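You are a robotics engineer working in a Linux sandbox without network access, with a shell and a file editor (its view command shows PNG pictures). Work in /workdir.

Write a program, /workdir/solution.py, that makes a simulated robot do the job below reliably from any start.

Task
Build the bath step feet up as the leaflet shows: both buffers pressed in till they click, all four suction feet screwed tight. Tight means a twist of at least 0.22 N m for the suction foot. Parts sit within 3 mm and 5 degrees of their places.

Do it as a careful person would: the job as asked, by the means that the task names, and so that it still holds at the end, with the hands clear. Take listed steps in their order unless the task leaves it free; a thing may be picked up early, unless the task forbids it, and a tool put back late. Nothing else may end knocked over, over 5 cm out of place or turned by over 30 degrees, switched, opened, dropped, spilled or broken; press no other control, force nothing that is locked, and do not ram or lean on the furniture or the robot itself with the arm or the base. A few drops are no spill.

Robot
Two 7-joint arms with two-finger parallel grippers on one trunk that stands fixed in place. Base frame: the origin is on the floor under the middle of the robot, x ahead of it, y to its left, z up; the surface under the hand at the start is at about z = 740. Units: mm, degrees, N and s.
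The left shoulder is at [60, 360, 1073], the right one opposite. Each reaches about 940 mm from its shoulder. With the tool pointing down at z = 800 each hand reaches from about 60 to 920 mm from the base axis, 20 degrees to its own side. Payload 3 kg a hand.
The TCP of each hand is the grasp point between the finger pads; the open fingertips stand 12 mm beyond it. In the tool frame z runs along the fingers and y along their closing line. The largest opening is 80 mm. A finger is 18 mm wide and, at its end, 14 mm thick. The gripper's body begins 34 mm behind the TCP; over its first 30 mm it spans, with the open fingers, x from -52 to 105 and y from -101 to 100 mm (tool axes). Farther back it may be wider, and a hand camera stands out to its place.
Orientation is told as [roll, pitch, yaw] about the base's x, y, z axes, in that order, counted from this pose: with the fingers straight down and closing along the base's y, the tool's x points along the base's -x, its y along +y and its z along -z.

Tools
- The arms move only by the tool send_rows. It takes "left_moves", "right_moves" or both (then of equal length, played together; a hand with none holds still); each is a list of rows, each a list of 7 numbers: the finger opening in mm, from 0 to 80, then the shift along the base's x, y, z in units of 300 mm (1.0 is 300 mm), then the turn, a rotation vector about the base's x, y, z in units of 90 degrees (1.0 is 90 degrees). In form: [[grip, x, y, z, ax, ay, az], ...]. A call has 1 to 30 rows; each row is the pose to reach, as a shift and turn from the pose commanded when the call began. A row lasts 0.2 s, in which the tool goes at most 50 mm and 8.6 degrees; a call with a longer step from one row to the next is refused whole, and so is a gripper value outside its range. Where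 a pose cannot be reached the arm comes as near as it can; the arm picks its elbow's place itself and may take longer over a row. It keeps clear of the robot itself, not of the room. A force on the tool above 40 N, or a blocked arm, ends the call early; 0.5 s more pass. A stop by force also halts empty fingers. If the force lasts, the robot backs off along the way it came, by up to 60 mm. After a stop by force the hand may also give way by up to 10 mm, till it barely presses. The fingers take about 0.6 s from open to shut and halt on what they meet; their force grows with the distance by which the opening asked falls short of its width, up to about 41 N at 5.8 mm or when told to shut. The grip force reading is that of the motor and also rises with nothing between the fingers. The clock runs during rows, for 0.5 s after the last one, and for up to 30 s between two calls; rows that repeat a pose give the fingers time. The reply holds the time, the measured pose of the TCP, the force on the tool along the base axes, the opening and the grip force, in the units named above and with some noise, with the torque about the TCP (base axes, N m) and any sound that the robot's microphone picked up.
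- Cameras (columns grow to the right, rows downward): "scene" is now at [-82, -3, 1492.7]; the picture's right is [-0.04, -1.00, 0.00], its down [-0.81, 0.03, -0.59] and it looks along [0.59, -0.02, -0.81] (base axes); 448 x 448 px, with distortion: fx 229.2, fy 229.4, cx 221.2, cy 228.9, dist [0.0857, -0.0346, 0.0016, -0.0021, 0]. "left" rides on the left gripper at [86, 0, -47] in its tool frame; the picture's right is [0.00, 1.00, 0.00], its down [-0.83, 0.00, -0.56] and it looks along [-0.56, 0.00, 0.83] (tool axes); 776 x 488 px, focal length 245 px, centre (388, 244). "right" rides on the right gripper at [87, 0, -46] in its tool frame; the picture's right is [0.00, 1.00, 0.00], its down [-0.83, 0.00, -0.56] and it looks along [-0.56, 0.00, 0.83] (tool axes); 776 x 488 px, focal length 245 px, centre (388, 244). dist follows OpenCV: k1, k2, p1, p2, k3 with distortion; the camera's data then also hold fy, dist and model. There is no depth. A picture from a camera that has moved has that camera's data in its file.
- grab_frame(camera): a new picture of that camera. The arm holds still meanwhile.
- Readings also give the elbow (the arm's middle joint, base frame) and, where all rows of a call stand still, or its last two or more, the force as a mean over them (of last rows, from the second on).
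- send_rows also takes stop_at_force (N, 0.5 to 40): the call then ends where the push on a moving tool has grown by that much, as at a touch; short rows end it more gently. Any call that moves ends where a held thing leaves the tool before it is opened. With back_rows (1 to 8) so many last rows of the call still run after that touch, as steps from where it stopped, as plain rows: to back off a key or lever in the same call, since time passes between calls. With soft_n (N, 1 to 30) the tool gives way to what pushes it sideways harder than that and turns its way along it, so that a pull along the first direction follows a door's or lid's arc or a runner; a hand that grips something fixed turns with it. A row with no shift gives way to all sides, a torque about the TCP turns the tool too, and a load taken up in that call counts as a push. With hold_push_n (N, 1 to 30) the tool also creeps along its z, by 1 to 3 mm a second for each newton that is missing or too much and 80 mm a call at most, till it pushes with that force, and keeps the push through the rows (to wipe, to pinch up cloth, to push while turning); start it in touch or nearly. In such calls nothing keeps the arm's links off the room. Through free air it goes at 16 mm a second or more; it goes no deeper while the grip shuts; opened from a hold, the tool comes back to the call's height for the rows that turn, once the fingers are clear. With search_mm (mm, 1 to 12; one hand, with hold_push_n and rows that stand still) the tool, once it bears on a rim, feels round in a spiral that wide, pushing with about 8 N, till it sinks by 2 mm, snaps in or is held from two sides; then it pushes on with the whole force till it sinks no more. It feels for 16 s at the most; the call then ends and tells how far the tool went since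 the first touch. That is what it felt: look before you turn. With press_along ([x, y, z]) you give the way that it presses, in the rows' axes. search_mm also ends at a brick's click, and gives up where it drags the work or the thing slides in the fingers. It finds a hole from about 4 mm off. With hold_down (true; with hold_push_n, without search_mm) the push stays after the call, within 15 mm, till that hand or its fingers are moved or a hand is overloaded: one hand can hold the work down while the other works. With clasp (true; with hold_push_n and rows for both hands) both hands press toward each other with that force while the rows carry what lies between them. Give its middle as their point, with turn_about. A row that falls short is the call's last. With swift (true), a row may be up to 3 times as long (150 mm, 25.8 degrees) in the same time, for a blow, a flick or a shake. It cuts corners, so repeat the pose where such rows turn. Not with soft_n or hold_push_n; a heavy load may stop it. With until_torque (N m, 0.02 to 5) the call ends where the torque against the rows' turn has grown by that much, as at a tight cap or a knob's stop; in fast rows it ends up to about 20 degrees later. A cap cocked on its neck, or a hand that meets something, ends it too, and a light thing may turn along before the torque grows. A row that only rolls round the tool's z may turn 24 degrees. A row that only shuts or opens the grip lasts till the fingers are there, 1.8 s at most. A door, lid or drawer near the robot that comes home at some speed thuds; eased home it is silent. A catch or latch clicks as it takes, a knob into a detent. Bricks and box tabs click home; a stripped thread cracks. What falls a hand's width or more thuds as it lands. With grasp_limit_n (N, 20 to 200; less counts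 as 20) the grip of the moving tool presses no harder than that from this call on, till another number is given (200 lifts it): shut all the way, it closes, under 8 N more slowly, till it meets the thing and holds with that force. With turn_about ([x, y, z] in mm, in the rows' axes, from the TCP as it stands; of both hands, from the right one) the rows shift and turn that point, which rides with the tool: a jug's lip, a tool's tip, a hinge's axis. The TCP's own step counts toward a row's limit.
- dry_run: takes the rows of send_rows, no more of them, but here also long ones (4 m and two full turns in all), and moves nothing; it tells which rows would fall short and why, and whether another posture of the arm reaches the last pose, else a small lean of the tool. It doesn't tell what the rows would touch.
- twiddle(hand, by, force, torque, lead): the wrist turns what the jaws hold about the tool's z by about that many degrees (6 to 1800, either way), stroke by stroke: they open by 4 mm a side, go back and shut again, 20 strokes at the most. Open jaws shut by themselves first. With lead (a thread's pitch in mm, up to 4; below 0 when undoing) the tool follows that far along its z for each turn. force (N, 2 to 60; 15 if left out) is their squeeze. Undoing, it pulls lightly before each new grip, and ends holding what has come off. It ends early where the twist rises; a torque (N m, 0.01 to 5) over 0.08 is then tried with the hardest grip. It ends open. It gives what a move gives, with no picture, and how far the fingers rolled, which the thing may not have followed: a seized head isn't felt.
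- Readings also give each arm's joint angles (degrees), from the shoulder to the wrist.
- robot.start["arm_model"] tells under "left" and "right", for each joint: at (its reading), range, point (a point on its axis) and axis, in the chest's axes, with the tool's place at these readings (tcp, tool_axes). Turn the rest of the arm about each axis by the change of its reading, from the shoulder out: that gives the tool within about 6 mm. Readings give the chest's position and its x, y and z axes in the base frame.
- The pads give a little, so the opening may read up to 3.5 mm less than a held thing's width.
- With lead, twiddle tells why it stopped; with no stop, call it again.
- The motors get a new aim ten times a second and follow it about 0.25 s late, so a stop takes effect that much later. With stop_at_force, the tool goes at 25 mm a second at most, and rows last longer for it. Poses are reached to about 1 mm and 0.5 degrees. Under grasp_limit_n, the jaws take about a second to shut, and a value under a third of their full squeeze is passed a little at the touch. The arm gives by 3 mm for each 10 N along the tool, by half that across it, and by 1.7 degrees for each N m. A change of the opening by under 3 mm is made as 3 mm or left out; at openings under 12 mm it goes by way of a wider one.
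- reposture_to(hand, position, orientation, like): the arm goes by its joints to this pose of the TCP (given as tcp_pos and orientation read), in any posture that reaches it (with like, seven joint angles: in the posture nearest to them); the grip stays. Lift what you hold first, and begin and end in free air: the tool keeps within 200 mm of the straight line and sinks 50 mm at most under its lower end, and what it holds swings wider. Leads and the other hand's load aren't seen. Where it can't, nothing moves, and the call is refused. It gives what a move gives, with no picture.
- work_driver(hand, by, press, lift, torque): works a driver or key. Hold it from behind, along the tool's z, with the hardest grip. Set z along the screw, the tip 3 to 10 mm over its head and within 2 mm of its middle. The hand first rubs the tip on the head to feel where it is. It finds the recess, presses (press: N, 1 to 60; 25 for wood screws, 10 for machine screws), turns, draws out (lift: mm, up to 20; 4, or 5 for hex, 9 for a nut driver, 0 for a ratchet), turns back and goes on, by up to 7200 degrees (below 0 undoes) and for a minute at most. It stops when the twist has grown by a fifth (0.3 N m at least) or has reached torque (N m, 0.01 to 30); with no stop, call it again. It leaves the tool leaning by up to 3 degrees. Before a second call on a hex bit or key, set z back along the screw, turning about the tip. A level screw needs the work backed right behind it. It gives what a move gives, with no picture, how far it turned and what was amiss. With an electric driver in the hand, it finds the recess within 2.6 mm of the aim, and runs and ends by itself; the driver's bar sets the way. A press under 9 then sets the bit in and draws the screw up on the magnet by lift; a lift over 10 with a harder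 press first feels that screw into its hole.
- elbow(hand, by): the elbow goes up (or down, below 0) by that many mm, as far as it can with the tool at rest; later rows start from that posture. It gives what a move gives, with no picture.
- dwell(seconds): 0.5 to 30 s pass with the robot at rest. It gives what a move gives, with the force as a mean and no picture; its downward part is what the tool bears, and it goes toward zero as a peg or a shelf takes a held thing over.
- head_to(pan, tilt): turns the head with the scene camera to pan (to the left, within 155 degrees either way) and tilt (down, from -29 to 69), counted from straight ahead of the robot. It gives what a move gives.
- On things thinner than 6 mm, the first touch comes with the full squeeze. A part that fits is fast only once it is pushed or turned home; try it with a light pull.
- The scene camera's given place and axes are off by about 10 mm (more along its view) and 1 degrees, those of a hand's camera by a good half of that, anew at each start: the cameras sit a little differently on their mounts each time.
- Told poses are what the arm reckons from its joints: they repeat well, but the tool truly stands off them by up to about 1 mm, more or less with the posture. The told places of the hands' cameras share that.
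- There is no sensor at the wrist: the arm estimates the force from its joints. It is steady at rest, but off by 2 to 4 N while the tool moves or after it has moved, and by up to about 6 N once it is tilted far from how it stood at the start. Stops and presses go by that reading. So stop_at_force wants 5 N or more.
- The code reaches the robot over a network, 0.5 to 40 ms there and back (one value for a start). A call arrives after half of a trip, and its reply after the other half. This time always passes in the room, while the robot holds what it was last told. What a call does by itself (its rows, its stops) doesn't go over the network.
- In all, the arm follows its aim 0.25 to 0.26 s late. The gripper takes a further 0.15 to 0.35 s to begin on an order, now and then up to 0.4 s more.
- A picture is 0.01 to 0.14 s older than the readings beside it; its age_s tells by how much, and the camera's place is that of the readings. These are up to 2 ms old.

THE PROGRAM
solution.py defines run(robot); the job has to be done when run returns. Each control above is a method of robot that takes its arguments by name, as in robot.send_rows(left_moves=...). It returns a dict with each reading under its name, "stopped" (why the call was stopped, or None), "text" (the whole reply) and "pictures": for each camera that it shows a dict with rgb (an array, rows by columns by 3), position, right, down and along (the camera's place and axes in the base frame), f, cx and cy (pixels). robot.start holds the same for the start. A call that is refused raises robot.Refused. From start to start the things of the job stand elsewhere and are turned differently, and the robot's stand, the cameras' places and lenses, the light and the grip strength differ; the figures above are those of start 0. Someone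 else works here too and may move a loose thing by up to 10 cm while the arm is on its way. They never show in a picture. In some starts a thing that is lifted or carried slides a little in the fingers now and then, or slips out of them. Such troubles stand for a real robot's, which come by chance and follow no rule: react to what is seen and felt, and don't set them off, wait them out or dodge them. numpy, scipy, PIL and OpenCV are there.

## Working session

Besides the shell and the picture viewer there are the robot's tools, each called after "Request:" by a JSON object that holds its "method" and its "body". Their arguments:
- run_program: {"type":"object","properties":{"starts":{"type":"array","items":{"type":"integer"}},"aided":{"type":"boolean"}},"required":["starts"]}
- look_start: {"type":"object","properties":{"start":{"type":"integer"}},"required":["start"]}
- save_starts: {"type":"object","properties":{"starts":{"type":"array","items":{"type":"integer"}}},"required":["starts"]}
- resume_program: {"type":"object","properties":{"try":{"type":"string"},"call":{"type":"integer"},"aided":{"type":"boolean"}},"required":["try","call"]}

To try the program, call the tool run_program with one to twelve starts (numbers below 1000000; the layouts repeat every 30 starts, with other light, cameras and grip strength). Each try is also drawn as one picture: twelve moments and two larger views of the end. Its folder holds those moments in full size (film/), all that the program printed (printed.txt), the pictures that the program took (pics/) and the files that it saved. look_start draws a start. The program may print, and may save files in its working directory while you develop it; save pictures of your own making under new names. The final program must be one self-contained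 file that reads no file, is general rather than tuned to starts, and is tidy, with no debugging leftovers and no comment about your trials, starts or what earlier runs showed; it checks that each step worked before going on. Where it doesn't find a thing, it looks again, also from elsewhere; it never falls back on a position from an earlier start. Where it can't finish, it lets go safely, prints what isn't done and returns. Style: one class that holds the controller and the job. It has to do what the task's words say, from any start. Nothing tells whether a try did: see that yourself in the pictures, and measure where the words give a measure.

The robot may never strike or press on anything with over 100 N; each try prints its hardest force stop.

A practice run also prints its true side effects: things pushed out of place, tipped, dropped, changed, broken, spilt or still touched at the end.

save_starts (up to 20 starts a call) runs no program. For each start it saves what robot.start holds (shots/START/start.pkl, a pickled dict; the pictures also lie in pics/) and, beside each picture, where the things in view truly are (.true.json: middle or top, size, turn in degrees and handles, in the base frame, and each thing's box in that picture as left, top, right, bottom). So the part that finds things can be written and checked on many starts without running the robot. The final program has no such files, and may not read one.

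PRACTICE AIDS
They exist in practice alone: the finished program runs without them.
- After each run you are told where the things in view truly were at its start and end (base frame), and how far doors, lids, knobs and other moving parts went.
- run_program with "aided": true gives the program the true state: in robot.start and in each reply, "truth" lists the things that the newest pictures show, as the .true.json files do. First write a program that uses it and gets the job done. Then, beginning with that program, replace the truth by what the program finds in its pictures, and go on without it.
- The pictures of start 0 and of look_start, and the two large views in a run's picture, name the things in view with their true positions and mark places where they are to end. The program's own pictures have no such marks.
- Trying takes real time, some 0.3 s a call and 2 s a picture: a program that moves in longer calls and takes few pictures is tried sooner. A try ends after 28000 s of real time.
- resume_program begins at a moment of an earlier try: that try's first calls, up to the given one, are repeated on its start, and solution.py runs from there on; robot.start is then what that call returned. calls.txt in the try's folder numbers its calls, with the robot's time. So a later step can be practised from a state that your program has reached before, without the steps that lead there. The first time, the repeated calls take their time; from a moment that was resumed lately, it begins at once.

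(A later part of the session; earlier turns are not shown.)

```bash
cd /workdir && sed -n 420,830p solution.py
```

```text
    return free & (hue >= low) & (hue <= high) & (saturation > least)


def ring_mean(image, inner, outer):
    offsets = np.arange(-int(outer), int(outer) + 1)
    radius = np.hypot(*np.meshgrid(offsets, offsets))
    kernel = ((radius >= inner) & (radius <= outer)).astype(np.float32)
    return cv2.filter2D(image.astype(np.float32), -1, kernel / kernel.sum())


def dark_spots(rgb, radius):
    """At each pixel: how much darker a disc of that radius is than its surround on all sides."""
    value = rgb.max(2)
    smooth = ring_mean(value, 0, 1.5)
    shifts = ring(radius + 3, 0, count=8)[:, :2].round().astype(int)
    surround = np.min([np.roll(smooth, shift, (0, 1)) for shift in shifts], 0)
    return 1 - ring_mean(value, 0, 0.7 * radius) / (surround + 1)


def peaks(score, least, places, apart=12, most=16):
    tops = (score >= cv2.dilate(score, np.ones((2 * apart + 1,) * 2, np.uint8))) & (score > least)
    found = []
    for place in places[tops][np.argsort(-score[tops])]:
        if len(found) < most and all(np.linalg.norm((place - other)[:2]) > apart for other in found):
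            found.append(place)
    return found


def pairs(spots, distance, slack):
    """The middle and heading of every two spots that lie that far apart."""
    return [((a + b) / 2, np.degrees(np.arctan2(b[1] - a[1], b[0] - a[0])))
            for a, b in combinations(spots, 2) if abs(np.linalg.norm(b - a) - distance) < slack]


def spot_tread(view, mat):
    """The tread's place by its two sockets and its edges, or None."""
    rgb, free, places = plan_view(view, mat + TREAD.socket_top)
    score = dark_spots(rgb, TREAD.socket_radius) * (ring_mean(free, 0, 19) > 0.95)
    score *= ring_mean(cv2.cvtColor(rgb, cv2.COLOR_RGB2HSV)[..., 1] < 75, 14, 30) > 0.8
    best, found = 0.3, None
    for middle, heading in pairs(peaks(score, 0.08, places), 90, 12):
        place = pose(*middle[:2], mat, yaw=heading % 180 - 90)
        for size in (3, 1):
            toward_eye = view.camera[:3, 3] - place[:3, 3]
            tries = []
            for share in np.linspace(-0.02, 0.02, 5) * size:
                nearer = pose(*(share * toward_eye)) @ place
                guess = scan(view, tread_edges, nearer, (size, size, 0, 0, 0, size), steps=5)
                tries.append(fit(view, tread_edges, guess, (5, 5, 5, 1, 1, 2)))
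            place, support = max(tries, key=lambda result: result[1])
            if support < 0.2:
                break
        if support > best:
            best, found = support, place
    return found


def levels(part, tread, spot):
    """The heights at which a loose part may rest at that spot, the likeliest first: in the tread,
    on its rails or on the mat, and then on the tread's rim or beside the mat."""
    outside = np.max(np.abs(apply(inv(tread), spot)[:2]) - TREAD.inner)
    heights = [TREAD.floor] if outside < 0 else [part.rest] * bool(part.rest) + [0]
    heights += [TREAD.rim] if abs(outside) < 30 else [-MAT] * bool(outside > 0)
    return [tread[2, 3] + height for height in heights]


def fit_loose(view, part, place, heights):
    """Fits a part that rests at one of the heights, the likeliest first, on this line of sight.
    A brace that suits them only halfway may lie aslant on other things."""
    shape, sight = shape_of(part), place[:3, 3] - view.camera[:3, 3]
    if part.span:
        spans, steps, spreads = (3, 3, 0, 0, 0, 1), 7, (5, 5, 2, 0, 1, 2)
    elif part.tilt % 180:
        spans, steps, spreads = (6, 6, 0, 0, 0, 12), 9, (5, 5, 0, 0, 0, 10)
    else:
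        spans, steps, spreads = (6, 6, 0, 0, 0, 0), 13, (5, 5, 0, 0, 0, 0)
    fits = []
    for rank, level in enumerate(heights):
        guess = pose(*sight * (level - place[2, 3]) / sight[2]) @ place
        found, support = fit(view, shape, scan(view, shape, guess, spans, steps), spreads)
        fits.append((found, support - 0.04 * rank))
    if part.span and 0.25 < max(support for _, support in fits) < 0.65:
        for rise, roll, pitch in product((2, 10, 18), (-12, 0, 12), (-6, 0, 6)):
            middle = place[:3, 3] + sight * (heights[0] + rise - place[2, 3]) / sight[2]
            guess = scan(view, shape, pose(*middle, roll, pitch, vector(place)[5]), (9, 6, 0, 0, 0, 2), 7)
            found, support = fit(view, shape, guess, (5, 5, 3, 3, 3, 2))
            fits.append((found, support - 0.05 - abs(vector(found)[3]) / 250))
    return max(fits, key=lambda result: result[1])


def distinct(fits, least):
    """Of fits (part, place, support), the best one at each spot as (part, place), the clearest first."""
    found = []
    for part, place, support in sorted(fits, key=lambda result: -result[2]):
        if support > least and all(np.linalg.norm((place - other)[:2, 3]) > 20 for _, other in found):
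            found.append((part, place))
    return found


def spot_parts(view, part, tread):
    """The loose parts of one kind that stand the right way up in the view."""
    bottom = tread[2, 3] + part.rest
    rgb, free, places = plan_view(view, bottom + part.height)
    colour, radius = has_colour(rgb, part.colour, free), part.width / 2
    if part in (BUFFER, FOOT):
        score = ring_mean(colour, 0, radius - 2) - 0.5 * ring_mean(colour, radius + 2, radius + 6)
        spots = peaks(score, 0.55, places, apart=int(radius))
    else:
        spots = peaks(dark_spots(rgb, HOLE) * (ring_mean(colour, 7, 11) > 0.7), 0.2, places)
    guesses = pairs(spots, part.span, 0.11 * part.span) if part.span else [(spot, 0) for spot in spots]
    fits = [(part, *fit_loose(view, part, pose(*middle[:2], bottom, yaw=heading),
                              [level for level in levels(part, tread, middle) if level >= tread[2, 3]]))
            for middle, heading in guesses]
    return distinct(fits, least=0.52 if part is BUFFER or part.span else 0.35)


def log_light(rgb):
    return np.log(cv2.GaussianBlur(rgb.astype(np.float32) + 8, (0, 0), 1.3))


def changes(view, first, tread, height):
    """Compares a view with the first one from its viewpoint, on the level that high over the mat. Gives
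    the plan with its light, the light's change, and how likely (0 to 1) it shows no fixed thing."""
    rgb, free, places = plan_view(view, tread[2, 3] + height)
    free &= np.all(np.abs(places - tread[:3, 3])[..., :2] < WORKPLACE, axis=2)
    light, before = log_light(rgb), pixels(first, apply(inv(first.camera), places))
    change = light - log_light(sample(first.rgb, before))
    change -= np.median(change[free], 0)
    new = cv2.dilate(np.minimum(np.abs(change).max(2) / 0.15, 1), np.ones((3, 3), np.uint8))
    new[sample(first.cover, before, cv2.INTER_NEAREST) > 0] = 1
    new = cv2.morphologyEx(new, cv2.MORPH_OPEN, np.ones((13, 13), np.uint8))
    return Record(rgb=rgb, free=free, places=places, light=light, change=change, new=new * free)


def spot_lying_tubes(view, first, tread):
    """A lying tube shows no clear edges, but it lacks the mat's tint and its glints run along it."""
    plan = changes(view, first, tread, 22)
    tint = plan.light @ np.float32([-0.5, 1, -0.5])
    metal = plan.new * np.clip((np.percentile(tint[plan.free], 65) - tint) / 0.03, 0, 1)
    seen, changed = (np.dstack(np.gradient(image.mean(2))) for image in (plan.light, plan.change))
    slopes = np.where(np.sum(seen ** 2 - changed ** 2, 2, keepdims=True) < 0, seen, changed)
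    patches, offsets = ring_mean(metal, 0, 4), np.dstack(np.mgrid[-26:27, -26:27])
    scores = []
    for heading in range(0, 180, 6):
        axes = pose(yaw=heading)[:2, :2]
        bar = np.all(np.abs(offsets @ axes) < (22, 13), axis=2).astype(np.float32)
        streaks = np.tanh(np.abs(slopes @ axes) / 0.03) @ (-1, 1) * patches
        beside = np.array([*product((-31, 31), (-5, 5)), *product((-12, 12), (-19, 19))]) @ axes.T
        around = np.sort([np.roll(patches, shift, (0, 1)) for shift in beside.round().astype(int)], 0)
        scores.append(cv2.filter2D(np.float32(0.3 * metal + streaks), -1, bar / bar.sum()) - 0.15 * around[4:].mean(0))
    found = []
    for *spot, heading in peaks(np.max(scores, 0), 0.42, np.dstack([plan.places, 6 * np.argmax(scores, 0)]), 24):
        level, sight = levels(TUBE, tread, spot)[0], spot - view.camera[:3, 3]
        found.append(pose(*(spot + sight * (level - tread[2, 3]) / sight[2])[:2], level, yaw=heading))
    return found


def spot_toppled(view, first, part, tread):
    """The round parts of one kind that have fallen over, sought among new patches of their colour."""
    if part is TUBE:
        return list(product(TOPPLED[part.name], spot_lying_tubes(view, first, tread)))
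    plan = changes(view, first, tread, 16)
    colour = has_colour(plan.rgb, part.colour, plan.free) & (plan.new > 0.5)
    patches = ring_mean(colour, 0, 12) - 0.5 * ring_mean(colour, 22, 26) + 0.1 * ring_mean(colour, 0, 30)
    found = []
    for spot in peaks(patches, 0.8 if part is BUFFER else 0.55, plan.places, apart=30, most=4):
        heights, fits = levels(part, tread, spot), []
        for fallen, level in product(TOPPLED[part.name], heights):
            for heading in range(0, 360, 24) if fallen.tilt % 180 else [0]:
                guess = scan(view, shape_of(fallen), pose(*spot[:2], level, yaw=heading), (12, 12, 0, 0, 0, 0), 13)
                place, support = fit_loose(view, fallen, guess, [level])
                fits.append((fallen, place, support - 0.12 * (level != heights[0])))
        found += distinct(fits, least=0.42)[:1] or [(askew(part), pose(*spot[:2], heights[0]))]
    return found


def calibrate(views, sightings):
    """From several views of the tread: the correction of the camera's mount, and the tread's place."""
    def relative(view, values):
        return inv(view.told @ pose(*values[:6])) @ pose(*values[6:9], yaw=values[9])

    def corner_gaps(values):
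        return np.concatenate([
            (pixels(view, apply(relative(view, values), corners))
             - pixels(view, apply(inv(view.camera) @ place, corners))).ravel()
            for view, place in zip(views, sightings)])

    def edge_gaps(values):
        return np.concatenate([misfit(view, matched, relative(view, values))
                               for view, matched in zip(views, matches)])

    corners = [(x, y, TREAD.boss_top) for x, y in RODS + SOCKETS]
    values = np.r_[np.zeros(6), vector(sightings[0])[[0, 1, 2, 5]]]
    values = least_squares(corner_gaps, values, loss="soft_l1").x
    for reach in (3, 2, 1.5):
        matches = [match_edges(view, tread_edges, view.camera @ relative(view, values), reach)
                   for view in views]
        values = least_squares(edge_gaps, values, loss="cauchy", f_scale=reach / 5).x
    return pose(*values[:6]), pose(*values[6:9], yaw=values[9])


# -------------------------------------------------------------------------------- the job

class StepBuilder:
    """Drives the two arms and builds the step. Setbacks are raised as RuntimeError."""

    def __init__(self, robot):
        self.robot = robot
        self.reading = dict(robot.start)
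        self.clicked = False    # whether the part in work has clicked
        self.turned = 0         # how far the part in work has been screwed down
        self.built = []         # (part, its place in the tread's frame)
        self.stands = []        # spots on the mat where round parts stood at first
        self.doubtful = []      # places where a part was seen from afar, but could not be taken
        self.snags = []         # where the fingertips met something unseen
        self.arms = [self.new_arm(name) for name in ("right", "left")]

    def new_arm(self, name):
        aim = np.array([*self.reading[f"{name}_tcp_pos"], *self.reading[f"{name}_orientation"]])
        mount = inv(pose(*aim)) @ camera_pose(self.reading["pictures"][name])
        return Record(name=name, side=SIDE[name], aim=aim, opening=80.0, mount=mount,
                      correction=np.eye(4), tread=None, first_views={}, loose=[], parked=False,
                      held=None, grip=None, in_hand=None, taken_from=None)

    # The arms

    def measured(self, arm):
        now = pose(*self.reading[f"{arm.name}_tcp_pos"], *self.reading[f"{arm.name}_orientation"])
        return vector(now, arm.aim[5])

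    def holds(self, arm, width, slack=0):
        """Shuts the fingers and tells whether they have met something that wide."""
        self.move(arm, opening=0)
        return abs(self.reading[f"{arm.name}_opening"] - (width - 1.5)) < 3.5 + slack

    def move(self, arm, *targets, opening=None, pace=45, spin=8, rest=0, **options):
        """Goes through the targets at so many mm and degrees a row. False if it was stopped."""
        arm.opening = arm.opening if opening is None else min(opening, 80)
        path = [arm.aim]
        for target in targets:
            gap = target - path[-1]
            count = np.ceil(max(np.linalg.norm(gap[:3]) / pace, np.linalg.norm(gap[3:]) / spin))
            path += list(np.linspace(path[-1], target, int(count) + 1)[1:])
        path = (path[1:] or path) + path[-1:] * rest
        for first in range(0, len(path), 30):
            rows = [self.row(arm, place) for place in path[first:first + 30]]
            reply = self.robot.send_rows(**{f"{arm.name}_moves": rows}, **options)
            self.reading.update(reply)
            self.clicked |= any(line.startswith("heard") and ("snap" in line or "click" in line)
                                for line in reply["text"].splitlines())
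            if reply["stopped"]:
                arm.aim = self.measured(arm)
                if arm.held and "left the tool" in reply["stopped"]:
                    part, arm.held = arm.held, None
                    raise RuntimeError(f"the {part.name} slipped out of the fingers")
                return False
            arm.aim = path[first:first + 30][-1]
        return True

    @staticmethod
    def row(arm, place):
        turn = Rotation.from_matrix((pose(*place) @ inv(pose(*arm.aim)))[:3, :3])
        values = [arm.opening, *(place - arm.aim)[:3] / 300, *turn.as_rotvec(degrees=True) / 90]
        return [float(value) for value in values]

    def reaches(self, arm, target):
        """Whether the arm can fly to the target and come down on it."""
        over = [raised(place, max(self.level(arm) - place[2], 0)) for place in (arm.aim, target)]
        rows = [self.row(arm, place) for place in (*np.linspace(*over, 5), target)]
        return "every row is in reach" in self.robot.dry_run(**{f"{arm.name}_moves": rows})["text"]

    def go(self, arm, *targets, **options):
        """A move through free air, which has to arrive."""
        arrived = self.move(arm, *targets, **options)
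        if not arrived or np.linalg.norm((self.measured(arm) - arm.aim)[:3]) > 6:
            arm.aim = self.measured(arm)
            raise RuntimeError(f"the {arm.name} hand did not get to where it was sent")

    def travel(self, arm, target, **options):
        """Up, across over the rods, and down; the other arm gets out of the way first."""
        for other in self.arms:
            if other is not arm and not other.parked:
                self.park(other)
        arm.parked = False
        self.fly(arm, target, **options)

    @staticmethod
    def level(arm):
        return (TABLE + MAT if arm.tread is None else arm.tread[2, 3]) + TRAVEL

    def fly(self, arm, target, opening=None, wary=False):
        gap = target - arm.aim
        near = np.linalg.norm(gap[:2]) < 10 and np.linalg.norm(gap[3:]) < 5
        over = [raised(place, max(self.level(arm) - place[2], 0)) for place in (arm.aim, target) if not near]
        if wary:
            self.go(arm, *over, opening=opening, rest=1)
            self.go(arm, target, pace=5, stop_at_force=1.5 * TOUCH)
        else:
            self.go(arm, *over, target, opening=opening, rest=1)

    def unwind(self, arm):
        """Over many moves the joints creep toward their ends; this takes the arm back to its first posture."""
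        now, first = (readings[f"{arm.name}_joint angles"] for readings in (self.reading, self.robot.start))
        if abs(now[2] - first[2]) > 35:
            try:
                self.reading.update(self.robot.reposture_to(
                    hand=arm.name, position=arm.aim[:3].tolist(), orientation=arm.aim[3:].tolist(), like=first))
            except self.robot.Refused as refusal:
                print(f"The {arm.name} arm keeps its posture: {refusal}")

    def park(self, arm):
        treads = [other.tread for other in self.arms if other.tread is not None]
        middle = treads[0][1, 3] if treads else 0
        self.fly(arm, np.array([520, middle + arm.side * 480, TABLE + 270, 0, 0, 0]), opening=80)
        arm.parked = True

    def feel_down(self, arm, z, pace=4):
        """Lowers the hand to that height or till it touches. Tells how far over z it ended."""
        self.move(arm, raised(arm.aim, z - self.measured(arm)[2]), pace=pace, stop_at_force=TOUCH)
        return self.measured(arm)[2] - z

    def press(self, arm, lowest, slide=0, done=lambda: False):
        """Pushes down, that far in one slide and then by steps, till the push is firm, the TCP is
        that low or it is done. Takes the load off again and tells the height reached."""
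        going = slide <= 0 or self.move(arm, raised(arm.aim, -slide), pace=5, rest=1)
        for _ in range(40):
            spare = FIRM - np.linalg.norm(self.reading[f"{arm.name}_ft_force"])
            left = self.measured(arm)[2] - lowest
            if not going or spare < 3 or left < 2 or done():
                break
            going = self.move(arm, raised(arm.aim, -min(spare / STIFFNESS, left, 9)), pace=4, rest=2)
        reached = self.measured(arm)[2]
        self.move(arm, raised(arm.aim, reached - arm.aim[2]), pace=8)
        return reached

    def creep_to(self, arm, goal, heights):
        """Comes down on the goal by stages, each of which takes out what the last one left."""
        self.go(arm, raised(goal, heights[0]), pace=10)
        for last, height in zip(heights, heights[1:]):
            error = raised(goal, last) - self.measured(arm)
            self.go(arm, raised(arm.aim + error, height - last), pace=5)

    # Looking

    def look(self, arm):
        picture = self.robot.grab_frame(camera=arm.name)["pictures"][arm.name]
        view = make_view(picture, arm.correction)
        view.hand = view.told @ inv(arm.mount)
        boxes = finger_boxes(self.reading[f"{arm.name}_opening"]) + HAND_BOXES[:1]
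        return masked(view, [apply(view.hand, box_points(*box)) for box in boxes])

    def built_bodies(self, arm):
        return [apply(arm.tread @ place, body(part)) for part, place in self.built]

    def find_tread(self, arm):
        middle = np.mean([self.robot.start[f"{name}_tcp_pos"] for name in SIDE], 0)
        for dy, dx in product((0, -170, 170, -340, 340), (-30, 90, -130)):
            self.travel(arm, np.array([middle[0] + dx, middle[1] + dy, TABLE + 240, 0, 0, 0]))
            place = spot_tread(self.look(arm), TABLE + MAT)
            if place is not None:
                return place
        raise RuntimeError("the tread is nowhere to be seen")

    def calibrate_arm(self, arm, tread):
        """Looks at the tread from several sides, to learn how the camera truly sits."""
        views, sightings = [], []
        for offset in ((0, 0, 185, 0, 0, -80), (30, 0, 200, 0, 32, 0), (0, 0, 185, 0, 0, 80),
                       (-60, 0, 200, 0, -15, 0), (20, 30, 210, 0, 20, -50), (20, -30, 210, 0, 20, 50)):
            self.travel(arm, np.r_[tread[:3, 3], 0, 0, 0] + offset)
            view = self.look(arm)
            place = spot_tread(view, tread[2, 3])
            if place is not None:
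                turned = abs(vector(inv(tread) @ place)[5]) > 90
                views.append(view)
                sightings.append(place @ pose(yaw=180 * turned))
            if len(views) == 4:
                arm.correction, arm.tread = calibrate(views, sightings)
                return
        raise RuntimeError(f"the {arm.name} camera does not show the tread well enough")

    def track_tread(self, arm, view):
        """Measures the tread anew, for it has some play in its jig."""
        held = [apply(view.hand @ arm.in_hand, body(arm.held))] if arm.held else []
        view = masked(view, self.built_bodies(arm) + held)
        guess = scan(view, tread_edges, arm.tread, (3, 3, 0, 0, 0, 1), steps=7)
        place, support = max((fit(view, tread_edges, arm.tread, (1, 1, 0.1, 0, 0, 0.4), start)
                              for start in (arm.tread, guess)), key=lambda result: result[1])
        if support < 0.25:
            raise RuntimeError("the tread is not where it was")
        arm.tread = pose(*place[:2, 3], arm.tread[2, 3], yaw=vector(place)[5])
        return place

    def track_held(self, arm, view, lengthwise=1):
        """Measures how the part sits in the fingers, where it may have slid or tipped; with
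        lengthwise at 0, it is known not to have slid along its own x."""
        shape = shape_of(arm.held)
        pads = pose(*inv(arm.in_hand)[:3, 3])

        def shape_about_pads(eye):
            edges = shape(eye + pads[:3, 3])
            return np.c_[edges[:, :3] - pads[:3, 3], edges[:, 3:]]

        before = view.hand @ arm.in_hand @ pads
        place, support = fit(view, shape_about_pads, before, (lengthwise, 1, 0.5, 0.3, 0.7, 0.1))
        guess = scan(view, shape_about_pads, before, (12 * lengthwise, 0, 12, 0, 24, 0), steps=25)
        slid, slid_support = fit(view, shape_about_pads, guess, (2 * lengthwise, 1, 2, 0.3, 3, 0.1))
        if slid_support > support + 0.08:
            place, support = slid, slid_support
        if support < 0.25:
            raise RuntimeError(f"the {arm.held.name} does not sit right in the fingers")
        arm.in_hand = inv(view.hand) @ place @ inv(pads)
```

```bash
cd /workdir && sed -n 830,1300p solution.py
```

```text
        arm.in_hand = inv(view.hand) @ place @ inv(pads)

    def missing(self, part):
        """How many parts of this kind are still to be put on."""
        return sum(len(places) for kind, places in STEPS if kind is part) - sum(
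            kind is part for kind, _ in self.built)

    def survey(self, arm, dx, dy, sought=None):
        """Looks over the table from beside the tread and notes the loose parts there. Where too few
        of the sought kind stand there, it looks for toppled ones as well."""
        x, y, mat = arm.tread[:3, 3]
        self.travel(arm, np.array([x + dx, y + arm.side * dy, mat + 235, 0, 0, 0]), opening=80)
        self.unwind(arm)
        view = masked(self.look(arm), self.built_bodies(arm))
        arm.loose = []
        for part in filter(self.missing, (LONG_BRACE, CROSS_BRACE, FOOT, SPACER, BUFFER, TUBE)):
            found = spot_parts(view, part, arm.tread)
            view = masked(view, [apply(place, body(part)) for _, place in found])
            arm.loose += found
        first = arm.first_views.setdefault((dx, dy), view)
        if sought and not sought.span and sum(seen is sought for seen, _ in arm.loose) < self.missing(sought):
            arm.loose += spot_toppled(view, first, sought, arm.tread)

    def find(self, part):
        """The arm that is to take a part of this kind, the way that part rests, and its place. First
        comes what has fallen into the tread, then the handiest; of braces the nearer, so that none is
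        carried over another. A place that has given trouble counts only as seen from another viewpoint."""
        def is_sought(seen):
            return seen.name.endswith(part.name)

        def rating(arm, seen, place):
            doubts = sum(np.linalg.norm((place - other)[:2, 3]) < 8 for other in self.doubtful)
            outside = max(np.max(np.abs((inv(arm.tread) @ place)[:2, 3]) - TREAD.outer), 0)
            cost = self.grasps(arm, seen, place)[0].cost
            return Record(part=seen, place=place, doubts=doubts, cost=cost,
                          order=(doubts, outside > 0, cost + 4 * outside * bool(part.span)))

        arms = sorted(self.arms, key=lambda arm: not any(is_sought(seen) for seen, _ in arm.loose))
        for (allowed, viewpoint), arm in product(enumerate(VIEWPOINTS), arms):
            self.survey(arm, *viewpoint, sought=part)
            finds = [rating(arm, seen, place) for seen, place in arm.loose
                     if is_sought(seen) and arm.side * (place[1, 3] - arm.tread[1, 3]) > -160]
            for find in sorted(finds, key=lambda find: find.order):
                if find.doubts <= allowed and find.cost < HIT:
                    return arm, find.part, find.place
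        raise LookupError(f"no {part.name} that can be taken is to be seen")

    # Taking a part

    def obstacles(self, arm, leave_out):
        """Sets of points that the hand must keep clear of; what is built also bars the room under it."""
        fixed = [segment((*rod, TREAD.floor), (*rod, TREAD.rod_top + 4), 8)[:, :3] for rod in RODS]
        fixed += [rectangle(*TREAD.outer, TREAD.rim, 8)[:, :3]]
        x, y, mat = arm.tread[:3, 3]
        leaflet = box_points((x + 230, y - 220, mat), (x + 235, y + 260, mat + 120), step=20)
        loose = [apply(place, body(part)) for part, place in arm.loose
                 if np.linalg.norm((place - leave_out)[:2, 3]) > 15]
        built = [np.vstack([points, points - (0, 0, 50)]) for points in self.built_bodies(arm)]
        return [apply(arm.tread, points) for points in fixed] + [leaflet] + loose + built + self.snags

    @staticmethod
    def awkwardness(arm, hand, opening, obstacles, load=()):
        """How ill a pose of the hand suits taking or leaving a part, by the room and the wrist's turn."""
        low, high = YAW_RANGE[arm.name]
        if not low <= hand[5] <= high:
            return np.inf
        return crowding(pose(*hand), [*HAND_BOXES, *finger_boxes(opening), *load], obstacles) + 0.3 * abs(hand[5])

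    def grasps(self, arm, part, place):
        """The poses of the hand for holding a part at that place, each with its grip, the best first."""
        floor = min(place[2, 3], arm.tread[2, 3]) if part.rest else place[2, 3]
        obstacles, plans = self.obstacles(arm, leave_out=place), []
        for way in part.grips:
            hand = vector(place @ way.hand)
            hand[2] = max(hand[2], floor + tip_depth(hand[4]) + 2)
            cost = way.cost + self.awkwardness(arm, hand, way.opening, obstacles)
            plans.append(Record(hand=hand, grip=way, cost=cost))
        return sorted(plans, key=lambda plan: plan.cost)

    def first_in_reach(self, arm, plans):
        return next((plan for plan in plans[:25] if plan.cost < HIT and self.reaches(arm, plan.hand)), plans[0])

    def take(self, arm, part, place):
        """Grips the part at that place, after a look from close by where its edges can be seen."""
        self.doubtful.append(place)
        plan = self.first_in_reach(arm, self.grasps(arm, part, place))
        to_grasp = inv(place) @ pose(*plan.hand)
        self.travel(arm, raised(plan.hand, 50), opening=plan.grip.opening, wary=part.tilt > 0)
        if not part.blind:
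            view = masked(self.look(arm), self.built_bodies(arm))
            place, support = fit_loose(view, part, place, levels(part, arm.tread, place[:3, 3]) + [place[2, 3]])
            if support < 0.3:
                raise RuntimeError(f"the {part.name} is no longer where it was")
        grasp = vector(place @ to_grasp, plan.hand[5])
        self.go(arm, raised(grasp, 50 if part.tilt else 35))
        if self.feel_down(arm, grasp[2], pace=5) > 5 + plan.grip.slack:
            tips = [(0, side * (arm.opening / 2 + 7), -FINGERTIP[1]) for side in (-1, 1)]
            self.snags.append(apply(pose(*self.measured(arm)), tips))
            raise RuntimeError(f"something is in the way of the fingers at the {part.name}")
        if not self.holds(arm, plan.grip.width, plan.grip.slack):
            raise RuntimeError(f"the fingers did not close on the {part.name}")
        self.doubtful.pop()
        arm.held, arm.grip, arm.in_hand, arm.taken_from = part, plan.grip, inv(to_grasp), grasp
        if not part.tilt:
            view = self.look(arm)
            place, _ = fit_loose(view, part, place, [place[2, 3]])
            x, _, z, _, pitch, _ = vector(inv(view.hand) @ place @ pose(yaw=vector(to_grasp)[5]))
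            arm.in_hand = pose(x, 0, z, 0, pitch, 0)

    def set_up(self, arm):
        """Puts the held part down where there is room: tipped onto its end if the hand took it leaning
        back, or else as it is, so that it can be taken in a better way next."""
        leaning, next_grip = arm.taken_from[4] < BACK / 2, arm.held.grips[0]
        obstacles = self.obstacles(arm, leave_out=pose(*arm.taken_from) @ arm.in_hand)
        points = apply(arm.in_hand, body(arm.held))
        stands = [spot for spot in self.stands if arm.side * (spot[1] - arm.tread[1, 3]) > 0]
        plans = []
        for spot, dx, dy, yaw in product(stands, (-20, 20), (-20, 20), range(-150, 151, 30)):
            hand = np.array([spot[0] + dx, spot[1] + dy, 0, 0, FORWARD if leaning else arm.taken_from[4], yaw])
            hand[2] = spot[2] - apply(pose(*hand), points)[:, 2].min()
            cost = self.awkwardness(arm, hand, arm.grip.opening, obstacles, [(points.min(0), points.max(0))])
            if not leaning:
                then = vector(pose(*hand) @ arm.in_hand @ next_grip.hand)
                cost += self.awkwardness(arm, then, next_grip.opening, obstacles)
            plans.append(Record(hand=hand, cost=cost + 0.1 * abs(hand[0] - arm.tread[0, 3])))
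        hand = self.first_in_reach(arm, sorted(plans, key=lambda plan: plan.cost)).hand
        self.travel(arm, raised(hand, 50))
        self.feel_down(arm, hand[2] - 6, pace=3)
        arm.held = None

    def let_go(self, arm):
        """Sets down what the hand holds where it came from, opens and rises."""
        try:
            if arm.held:
                self.fly(arm, raised(arm.taken_from, 30))
                self.feel_down(arm, arm.taken_from[2] - 8, pace=3)
        except RuntimeError as setback:
            print(f"While setting down: {setback}.")
        arm.held = None
        self.move(arm, opening=arm.opening or self.reading[f"{arm.name}_opening"] + 18)
        self.rise(arm)

    def rise(self, arm):
        self.move(arm, raised(arm.aim, max(self.level(arm) - arm.aim[2], 0)))

    # Putting it in its place

    def line_up(self, arm, seat, height):
        """Holds the part at that height over its seat and looks; a brace is held a little inward,
        not to hide its rods. Gives the hand's pose with the part seated."""
        inward = np.r_[(arm.tread - arm.tread @ seat)[:2, 3], 0, 0, 0, 0] * (0.3 if arm.held.span else 0)
        goal = vector(arm.tread @ seat @ inv(arm.in_hand))
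        for _ in range(3):
            self.travel(arm, raised(goal, height) + inward)
            view = self.look(arm)
            self.track_held(arm, view)
            seen = vector(self.track_tread(arm, view) @ seat @ inv(arm.in_hand), goal[5])
            last, goal = goal, seen + self.measured(arm) - vector(view.hand, goal[5])
            if np.abs(goal - last).max() < 3:
                break
        return goal

    def jiggle(self, arm, end):
        """On the way to a pose just past a catch, feels for the hole with strokes through the middle."""
        swing = 0.7 if arm.held.span else 0
        strokes = []
        for k, middle in enumerate(np.linspace(raised(arm.aim, end[2] - arm.aim[2]), end, 29)):
            reach, heading = 2.2 * np.sin(k * np.pi / 3.5), k * np.pi / 28
            strokes.append(middle + [reach * np.cos(heading), reach * np.sin(heading), 0,
                                     0, 0, swing * np.sin(k * np.pi * 3 / 7)])
        self.move(arm, *strokes)

    def put_on(self, arm, seat):
        """Slides the held part onto its rods or into its socket, as far as the grip can take it.
        Tells how far over its seat that leaves it."""
        part = arm.held
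        grasp = next(plan.hand for plan in self.grasps(arm, part, arm.tread @ seat) if plan.grip.cost == arm.grip.cost)
        seat = pose(*seat[:3, 3], yaw=vector(inv(arm.tread) @ pose(*grasp))[5])
        entry = (TREAD.socket_top if part is BUFFER else TREAD.rod_top) - part.seat
        for _ in range(3):
            goal = self.line_up(arm, seat, entry + 18)
            self.creep_to(arm, goal, entry + np.array([14, 8, 3]))
            if part is TUBE:
                went_on = self.start_tube(arm, goal[2] + entry)
            else:
                went_on = (not part.span or self.start_brace(arm, goal[2])) and self.sink(arm, goal[2] + part.proud)
            if went_on:
                return self.measured(arm)[2] - goal[2]
        raise RuntimeError(f"the {part.name} does not go on")

    def sink(self, arm, z):
        """Lowers a part that fits loosely till the TCP is at z. False if it stays caught."""
        for _ in range(3):
            if self.feel_down(arm, z - 3, pace=3) < 5.5:
                return True
            self.jiggle(arm, raised(arm.aim, -2.5))
        return False

    def start_brace(self, arm, z):
        """Takes a brace, which is seated with the TCP at z, past the tips and the shoulders of its rods.
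        An end that catches tips it in the fingers, so it is looked at and levelled before it wedges."""
        ends = [(end * arm.held.span / 2, 0, 0) for end in (-1, 1)]
        rods = [apply(arm.tread, np.vstack([ring(TREAD.rod_radius + 1, height, rod)[:, :3]
                                            for height in (TREAD.floor, TREAD.rod_top)])) for rod in RODS]
        for ledge in (TREAD.rod_top, TREAD.rod_shoulder):
            past = z + ledge - arm.held.seat - 5
            for _ in range(4):
                self.feel_down(arm, past, pace=3)
                view, before = self.look(arm), arm.in_hand
                self.track_held(arm, masked(view, rods), lengthwise=0)
                level = vector(pose(*arm.aim) @ before @ inv(arm.in_hand), arm.aim[5])
                if apply(inv(arm.tread) @ view.hand @ arm.in_hand, ends)[:, 2].max() < ledge - 2.3:
                    self.move(arm, level)
                    break
                self.jiggle(arm, raised(level, max(past - level[2], -2.5)))
            else:
                return False
        return True

    def start_tube(self, arm, z):
        """Forces a tube, which meets its rod with the TCP at z, down till the palm nears the rod."""
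        if self.press(arm, z - 12) > z - 5 and self.move(arm, raised(arm.aim, 8), stop_at_force=TOUCH):
            return False
        lowest = arm.tread[2, 3] + TREAD.rod_top - HAND_BOXES[0][0][2] + 8
        self.press(arm, lowest + 12, slide=arm.aim[2] - lowest)
        return True

    def over_seat(self, arm, part, seat):
        """Looks how far over its seat a part is. None if the seat is empty."""
        view = masked(self.look(arm), self.built_bodies(arm))
        shape, place = shape_of(part), arm.tread @ seat
        fits = [fit(view, shape, scan(view, shape, place @ pose(z=z), (2, 2, 0, 0, 0, 0), steps=5),
                    (1, 1, 2, 0.3, 0.3, 0.3)) for z in np.arange(0, part.proud + 3, 4)]
        found, support = max(fits, key=lambda result: result[1])
        return found[2, 3] - place[2, 3] if support > 0.38 else None

    def click_home(self, arm, seat):
        """Presses a buffer with the shut fingertips till it clicks."""
        top = apply(arm.tread @ seat, (0, 0, BUFFER.height + BUFFER.proud))
        touch = np.r_[top + [0, 0, FINGERTIP[1]], 0, 0, arm.aim[5]]
        for dx in (0, 3, -3):
            if self.clicked:
                break
            self.go(arm, raised(arm.aim, touch[2] + 8 - arm.aim[2]))
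            self.go(arm, raised(touch, 8) + [dx, 0, 0, 0, 0, 0], opening=0, rest=4)
            self.feel_down(arm, touch[2] - 4, pace=3)
            self.press(arm, touch[2] - 8, done=lambda: self.clicked)
        if not self.clicked:
            raise RuntimeError("a buffer did not click")

    def push_home(self, arm, seat, proud):
        """Pushes a tube down its rod from above, with the fingertips astride the rod and the hand
        leaning, so that the rod passes the palm."""
        lean = 40
        home = vector(arm.tread @ seat @ pose(z=TUBE.height + tip_depth(lean), pitch=lean, yaw=90 * arm.side))
        clear = max(TREAD.rod_top - TUBE.seat - TUBE.height, proud) + 20
        self.go(arm, raised(arm.aim, home[2] + clear - arm.aim[2]))
        self.go(arm, raised(home, clear), opening=14)
        self.feel_down(arm, home[2] + proud - 2, pace=5)
        if self.press(arm, home[2] - 6, slide=arm.aim[2] - home[2]) > home[2] + 3:
            raise RuntimeError("a leg tube does not go all the way down")

    def screw_tight(self, arm, seat):
        """Turns a foot down clockwise, half a turn a stroke, till two tries running meet its stop."""
        x, y, z = apply(arm.tread @ seat, (0, 0, FOOT.hold))
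        full, stops, start = 360 * THREAD.turns, 0, 90
        while stops < 2:
            if self.turned > 1.5 * full:
                raise RuntimeError("a suction foot does not get tight")
            height = z + FOOT.proud - THREAD.pitch * min(self.turned, full) / 360
            self.go(arm, np.array([x, y, height, 0, 0, start]), spin=23)
            if not self.holds(arm, FOOT.width):
                raise RuntimeError("the fingers did not close on the suction foot")
            end = np.array([x, y, height - 2 - THREAD.pitch * (start + 90) / 360, 0, 0, -90])
            spin = 23 if 180 < self.turned + start + 90 < full - 120 else 6 if stops else 10
            free = self.move(arm, raised(arm.aim, -2), end, spin=spin, until_torque=TIGHT)
            stroke = start - self.measured(arm)[5]
            self.turned += stroke
            stops = 0 if free else stops + 1 if stroke < 20 else 1
            start = 90 if free else arm.aim[5] + 10
            self.move(arm, opening=FOOT.width + 12)
        if self.turned < full - 360:
            raise RuntimeError("a suction foot is stuck before it is down")

    def drive_home(self, arm, part, seat, proud):
        """Lets go of a part that is that far over its seat, makes it fast and looks that it sits right."""
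        arm.held = None
        self.move(arm, opening=part.width + 16)
        if part is BUFFER:
            self.click_home(arm, seat)
        elif part is TUBE:
            self.push_home(arm, seat, proud)
        elif part is FOOT:
            self.screw_tight(arm, seat)
        self.rise(arm)
        for yaw in (60, -60, 0):
            proud = self.over_seat(arm, part, seat)
            if proud is not None and abs(proud) < 3:
                return
            self.travel(arm, np.r_[apply(arm.tread @ seat, (0, 0, TRAVEL - part.seat)), 0, 0, yaw])
        raise RuntimeError(f"the {part.name} is not seen in its place")

    def mount(self, part, x, y, yaw):
        """Gets one part into its place, and starts over after a setback."""
        seat, proud = pose(x, y, part.seat, yaw=yaw), None
        self.clicked, self.turned = False, 0
        for _ in range(10):
            try:
                if proud is None:
                    arm, seen, place = self.find(part)
                    self.take(arm, seen, place)
                    if arm.grip.cost >= DETOUR:
                        self.set_up(arm)
                        self.let_go(arm)
                        continue
                    proud = self.put_on(arm, seat)
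                self.drive_home(arm, part, seat, proud)
                self.built.append((part, seat))
                return
            except RuntimeError as setback:
                print(f"Trying again: {setback}.")
            arm = next(arm for arm in self.arms if not arm.parked)
            at_seat = not arm.held and np.linalg.norm(arm.aim[:2] - (arm.tread @ seat)[:2, 3]) < 40
            self.let_go(arm)
            proud = self.over_seat(arm, part, seat) if at_seat else None
        raise RuntimeError(f"the {part.name} could not be put on")

    def run(self):
        jobs = [(part, place) for part, places in STEPS for place in places]
        try:
            tread = self.find_tread(self.arms[0])
            for arm in self.arms:
                self.calibrate_arm(arm, tread)
                for viewpoint in reversed(VIEWPOINTS):
                    self.survey(arm, *viewpoint)
                self.stands += [place[:3, 3] for part, place in arm.loose if not part.span]
            for part, place in jobs:
                self.mount(part, *place)
        except (RuntimeError, LookupError, self.robot.Refused) as failure:
            print(f"Stopped: {failure}. Not done:", ", ".join(part.name for part, _ in jobs[len(self.built):]))
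            self.let_go(next(arm for arm in self.arms if not arm.parked))
        for arm in self.arms:
            if not arm.parked:
                self.park(arm)


def run(robot):
    StepBuilder(robot).run()
```

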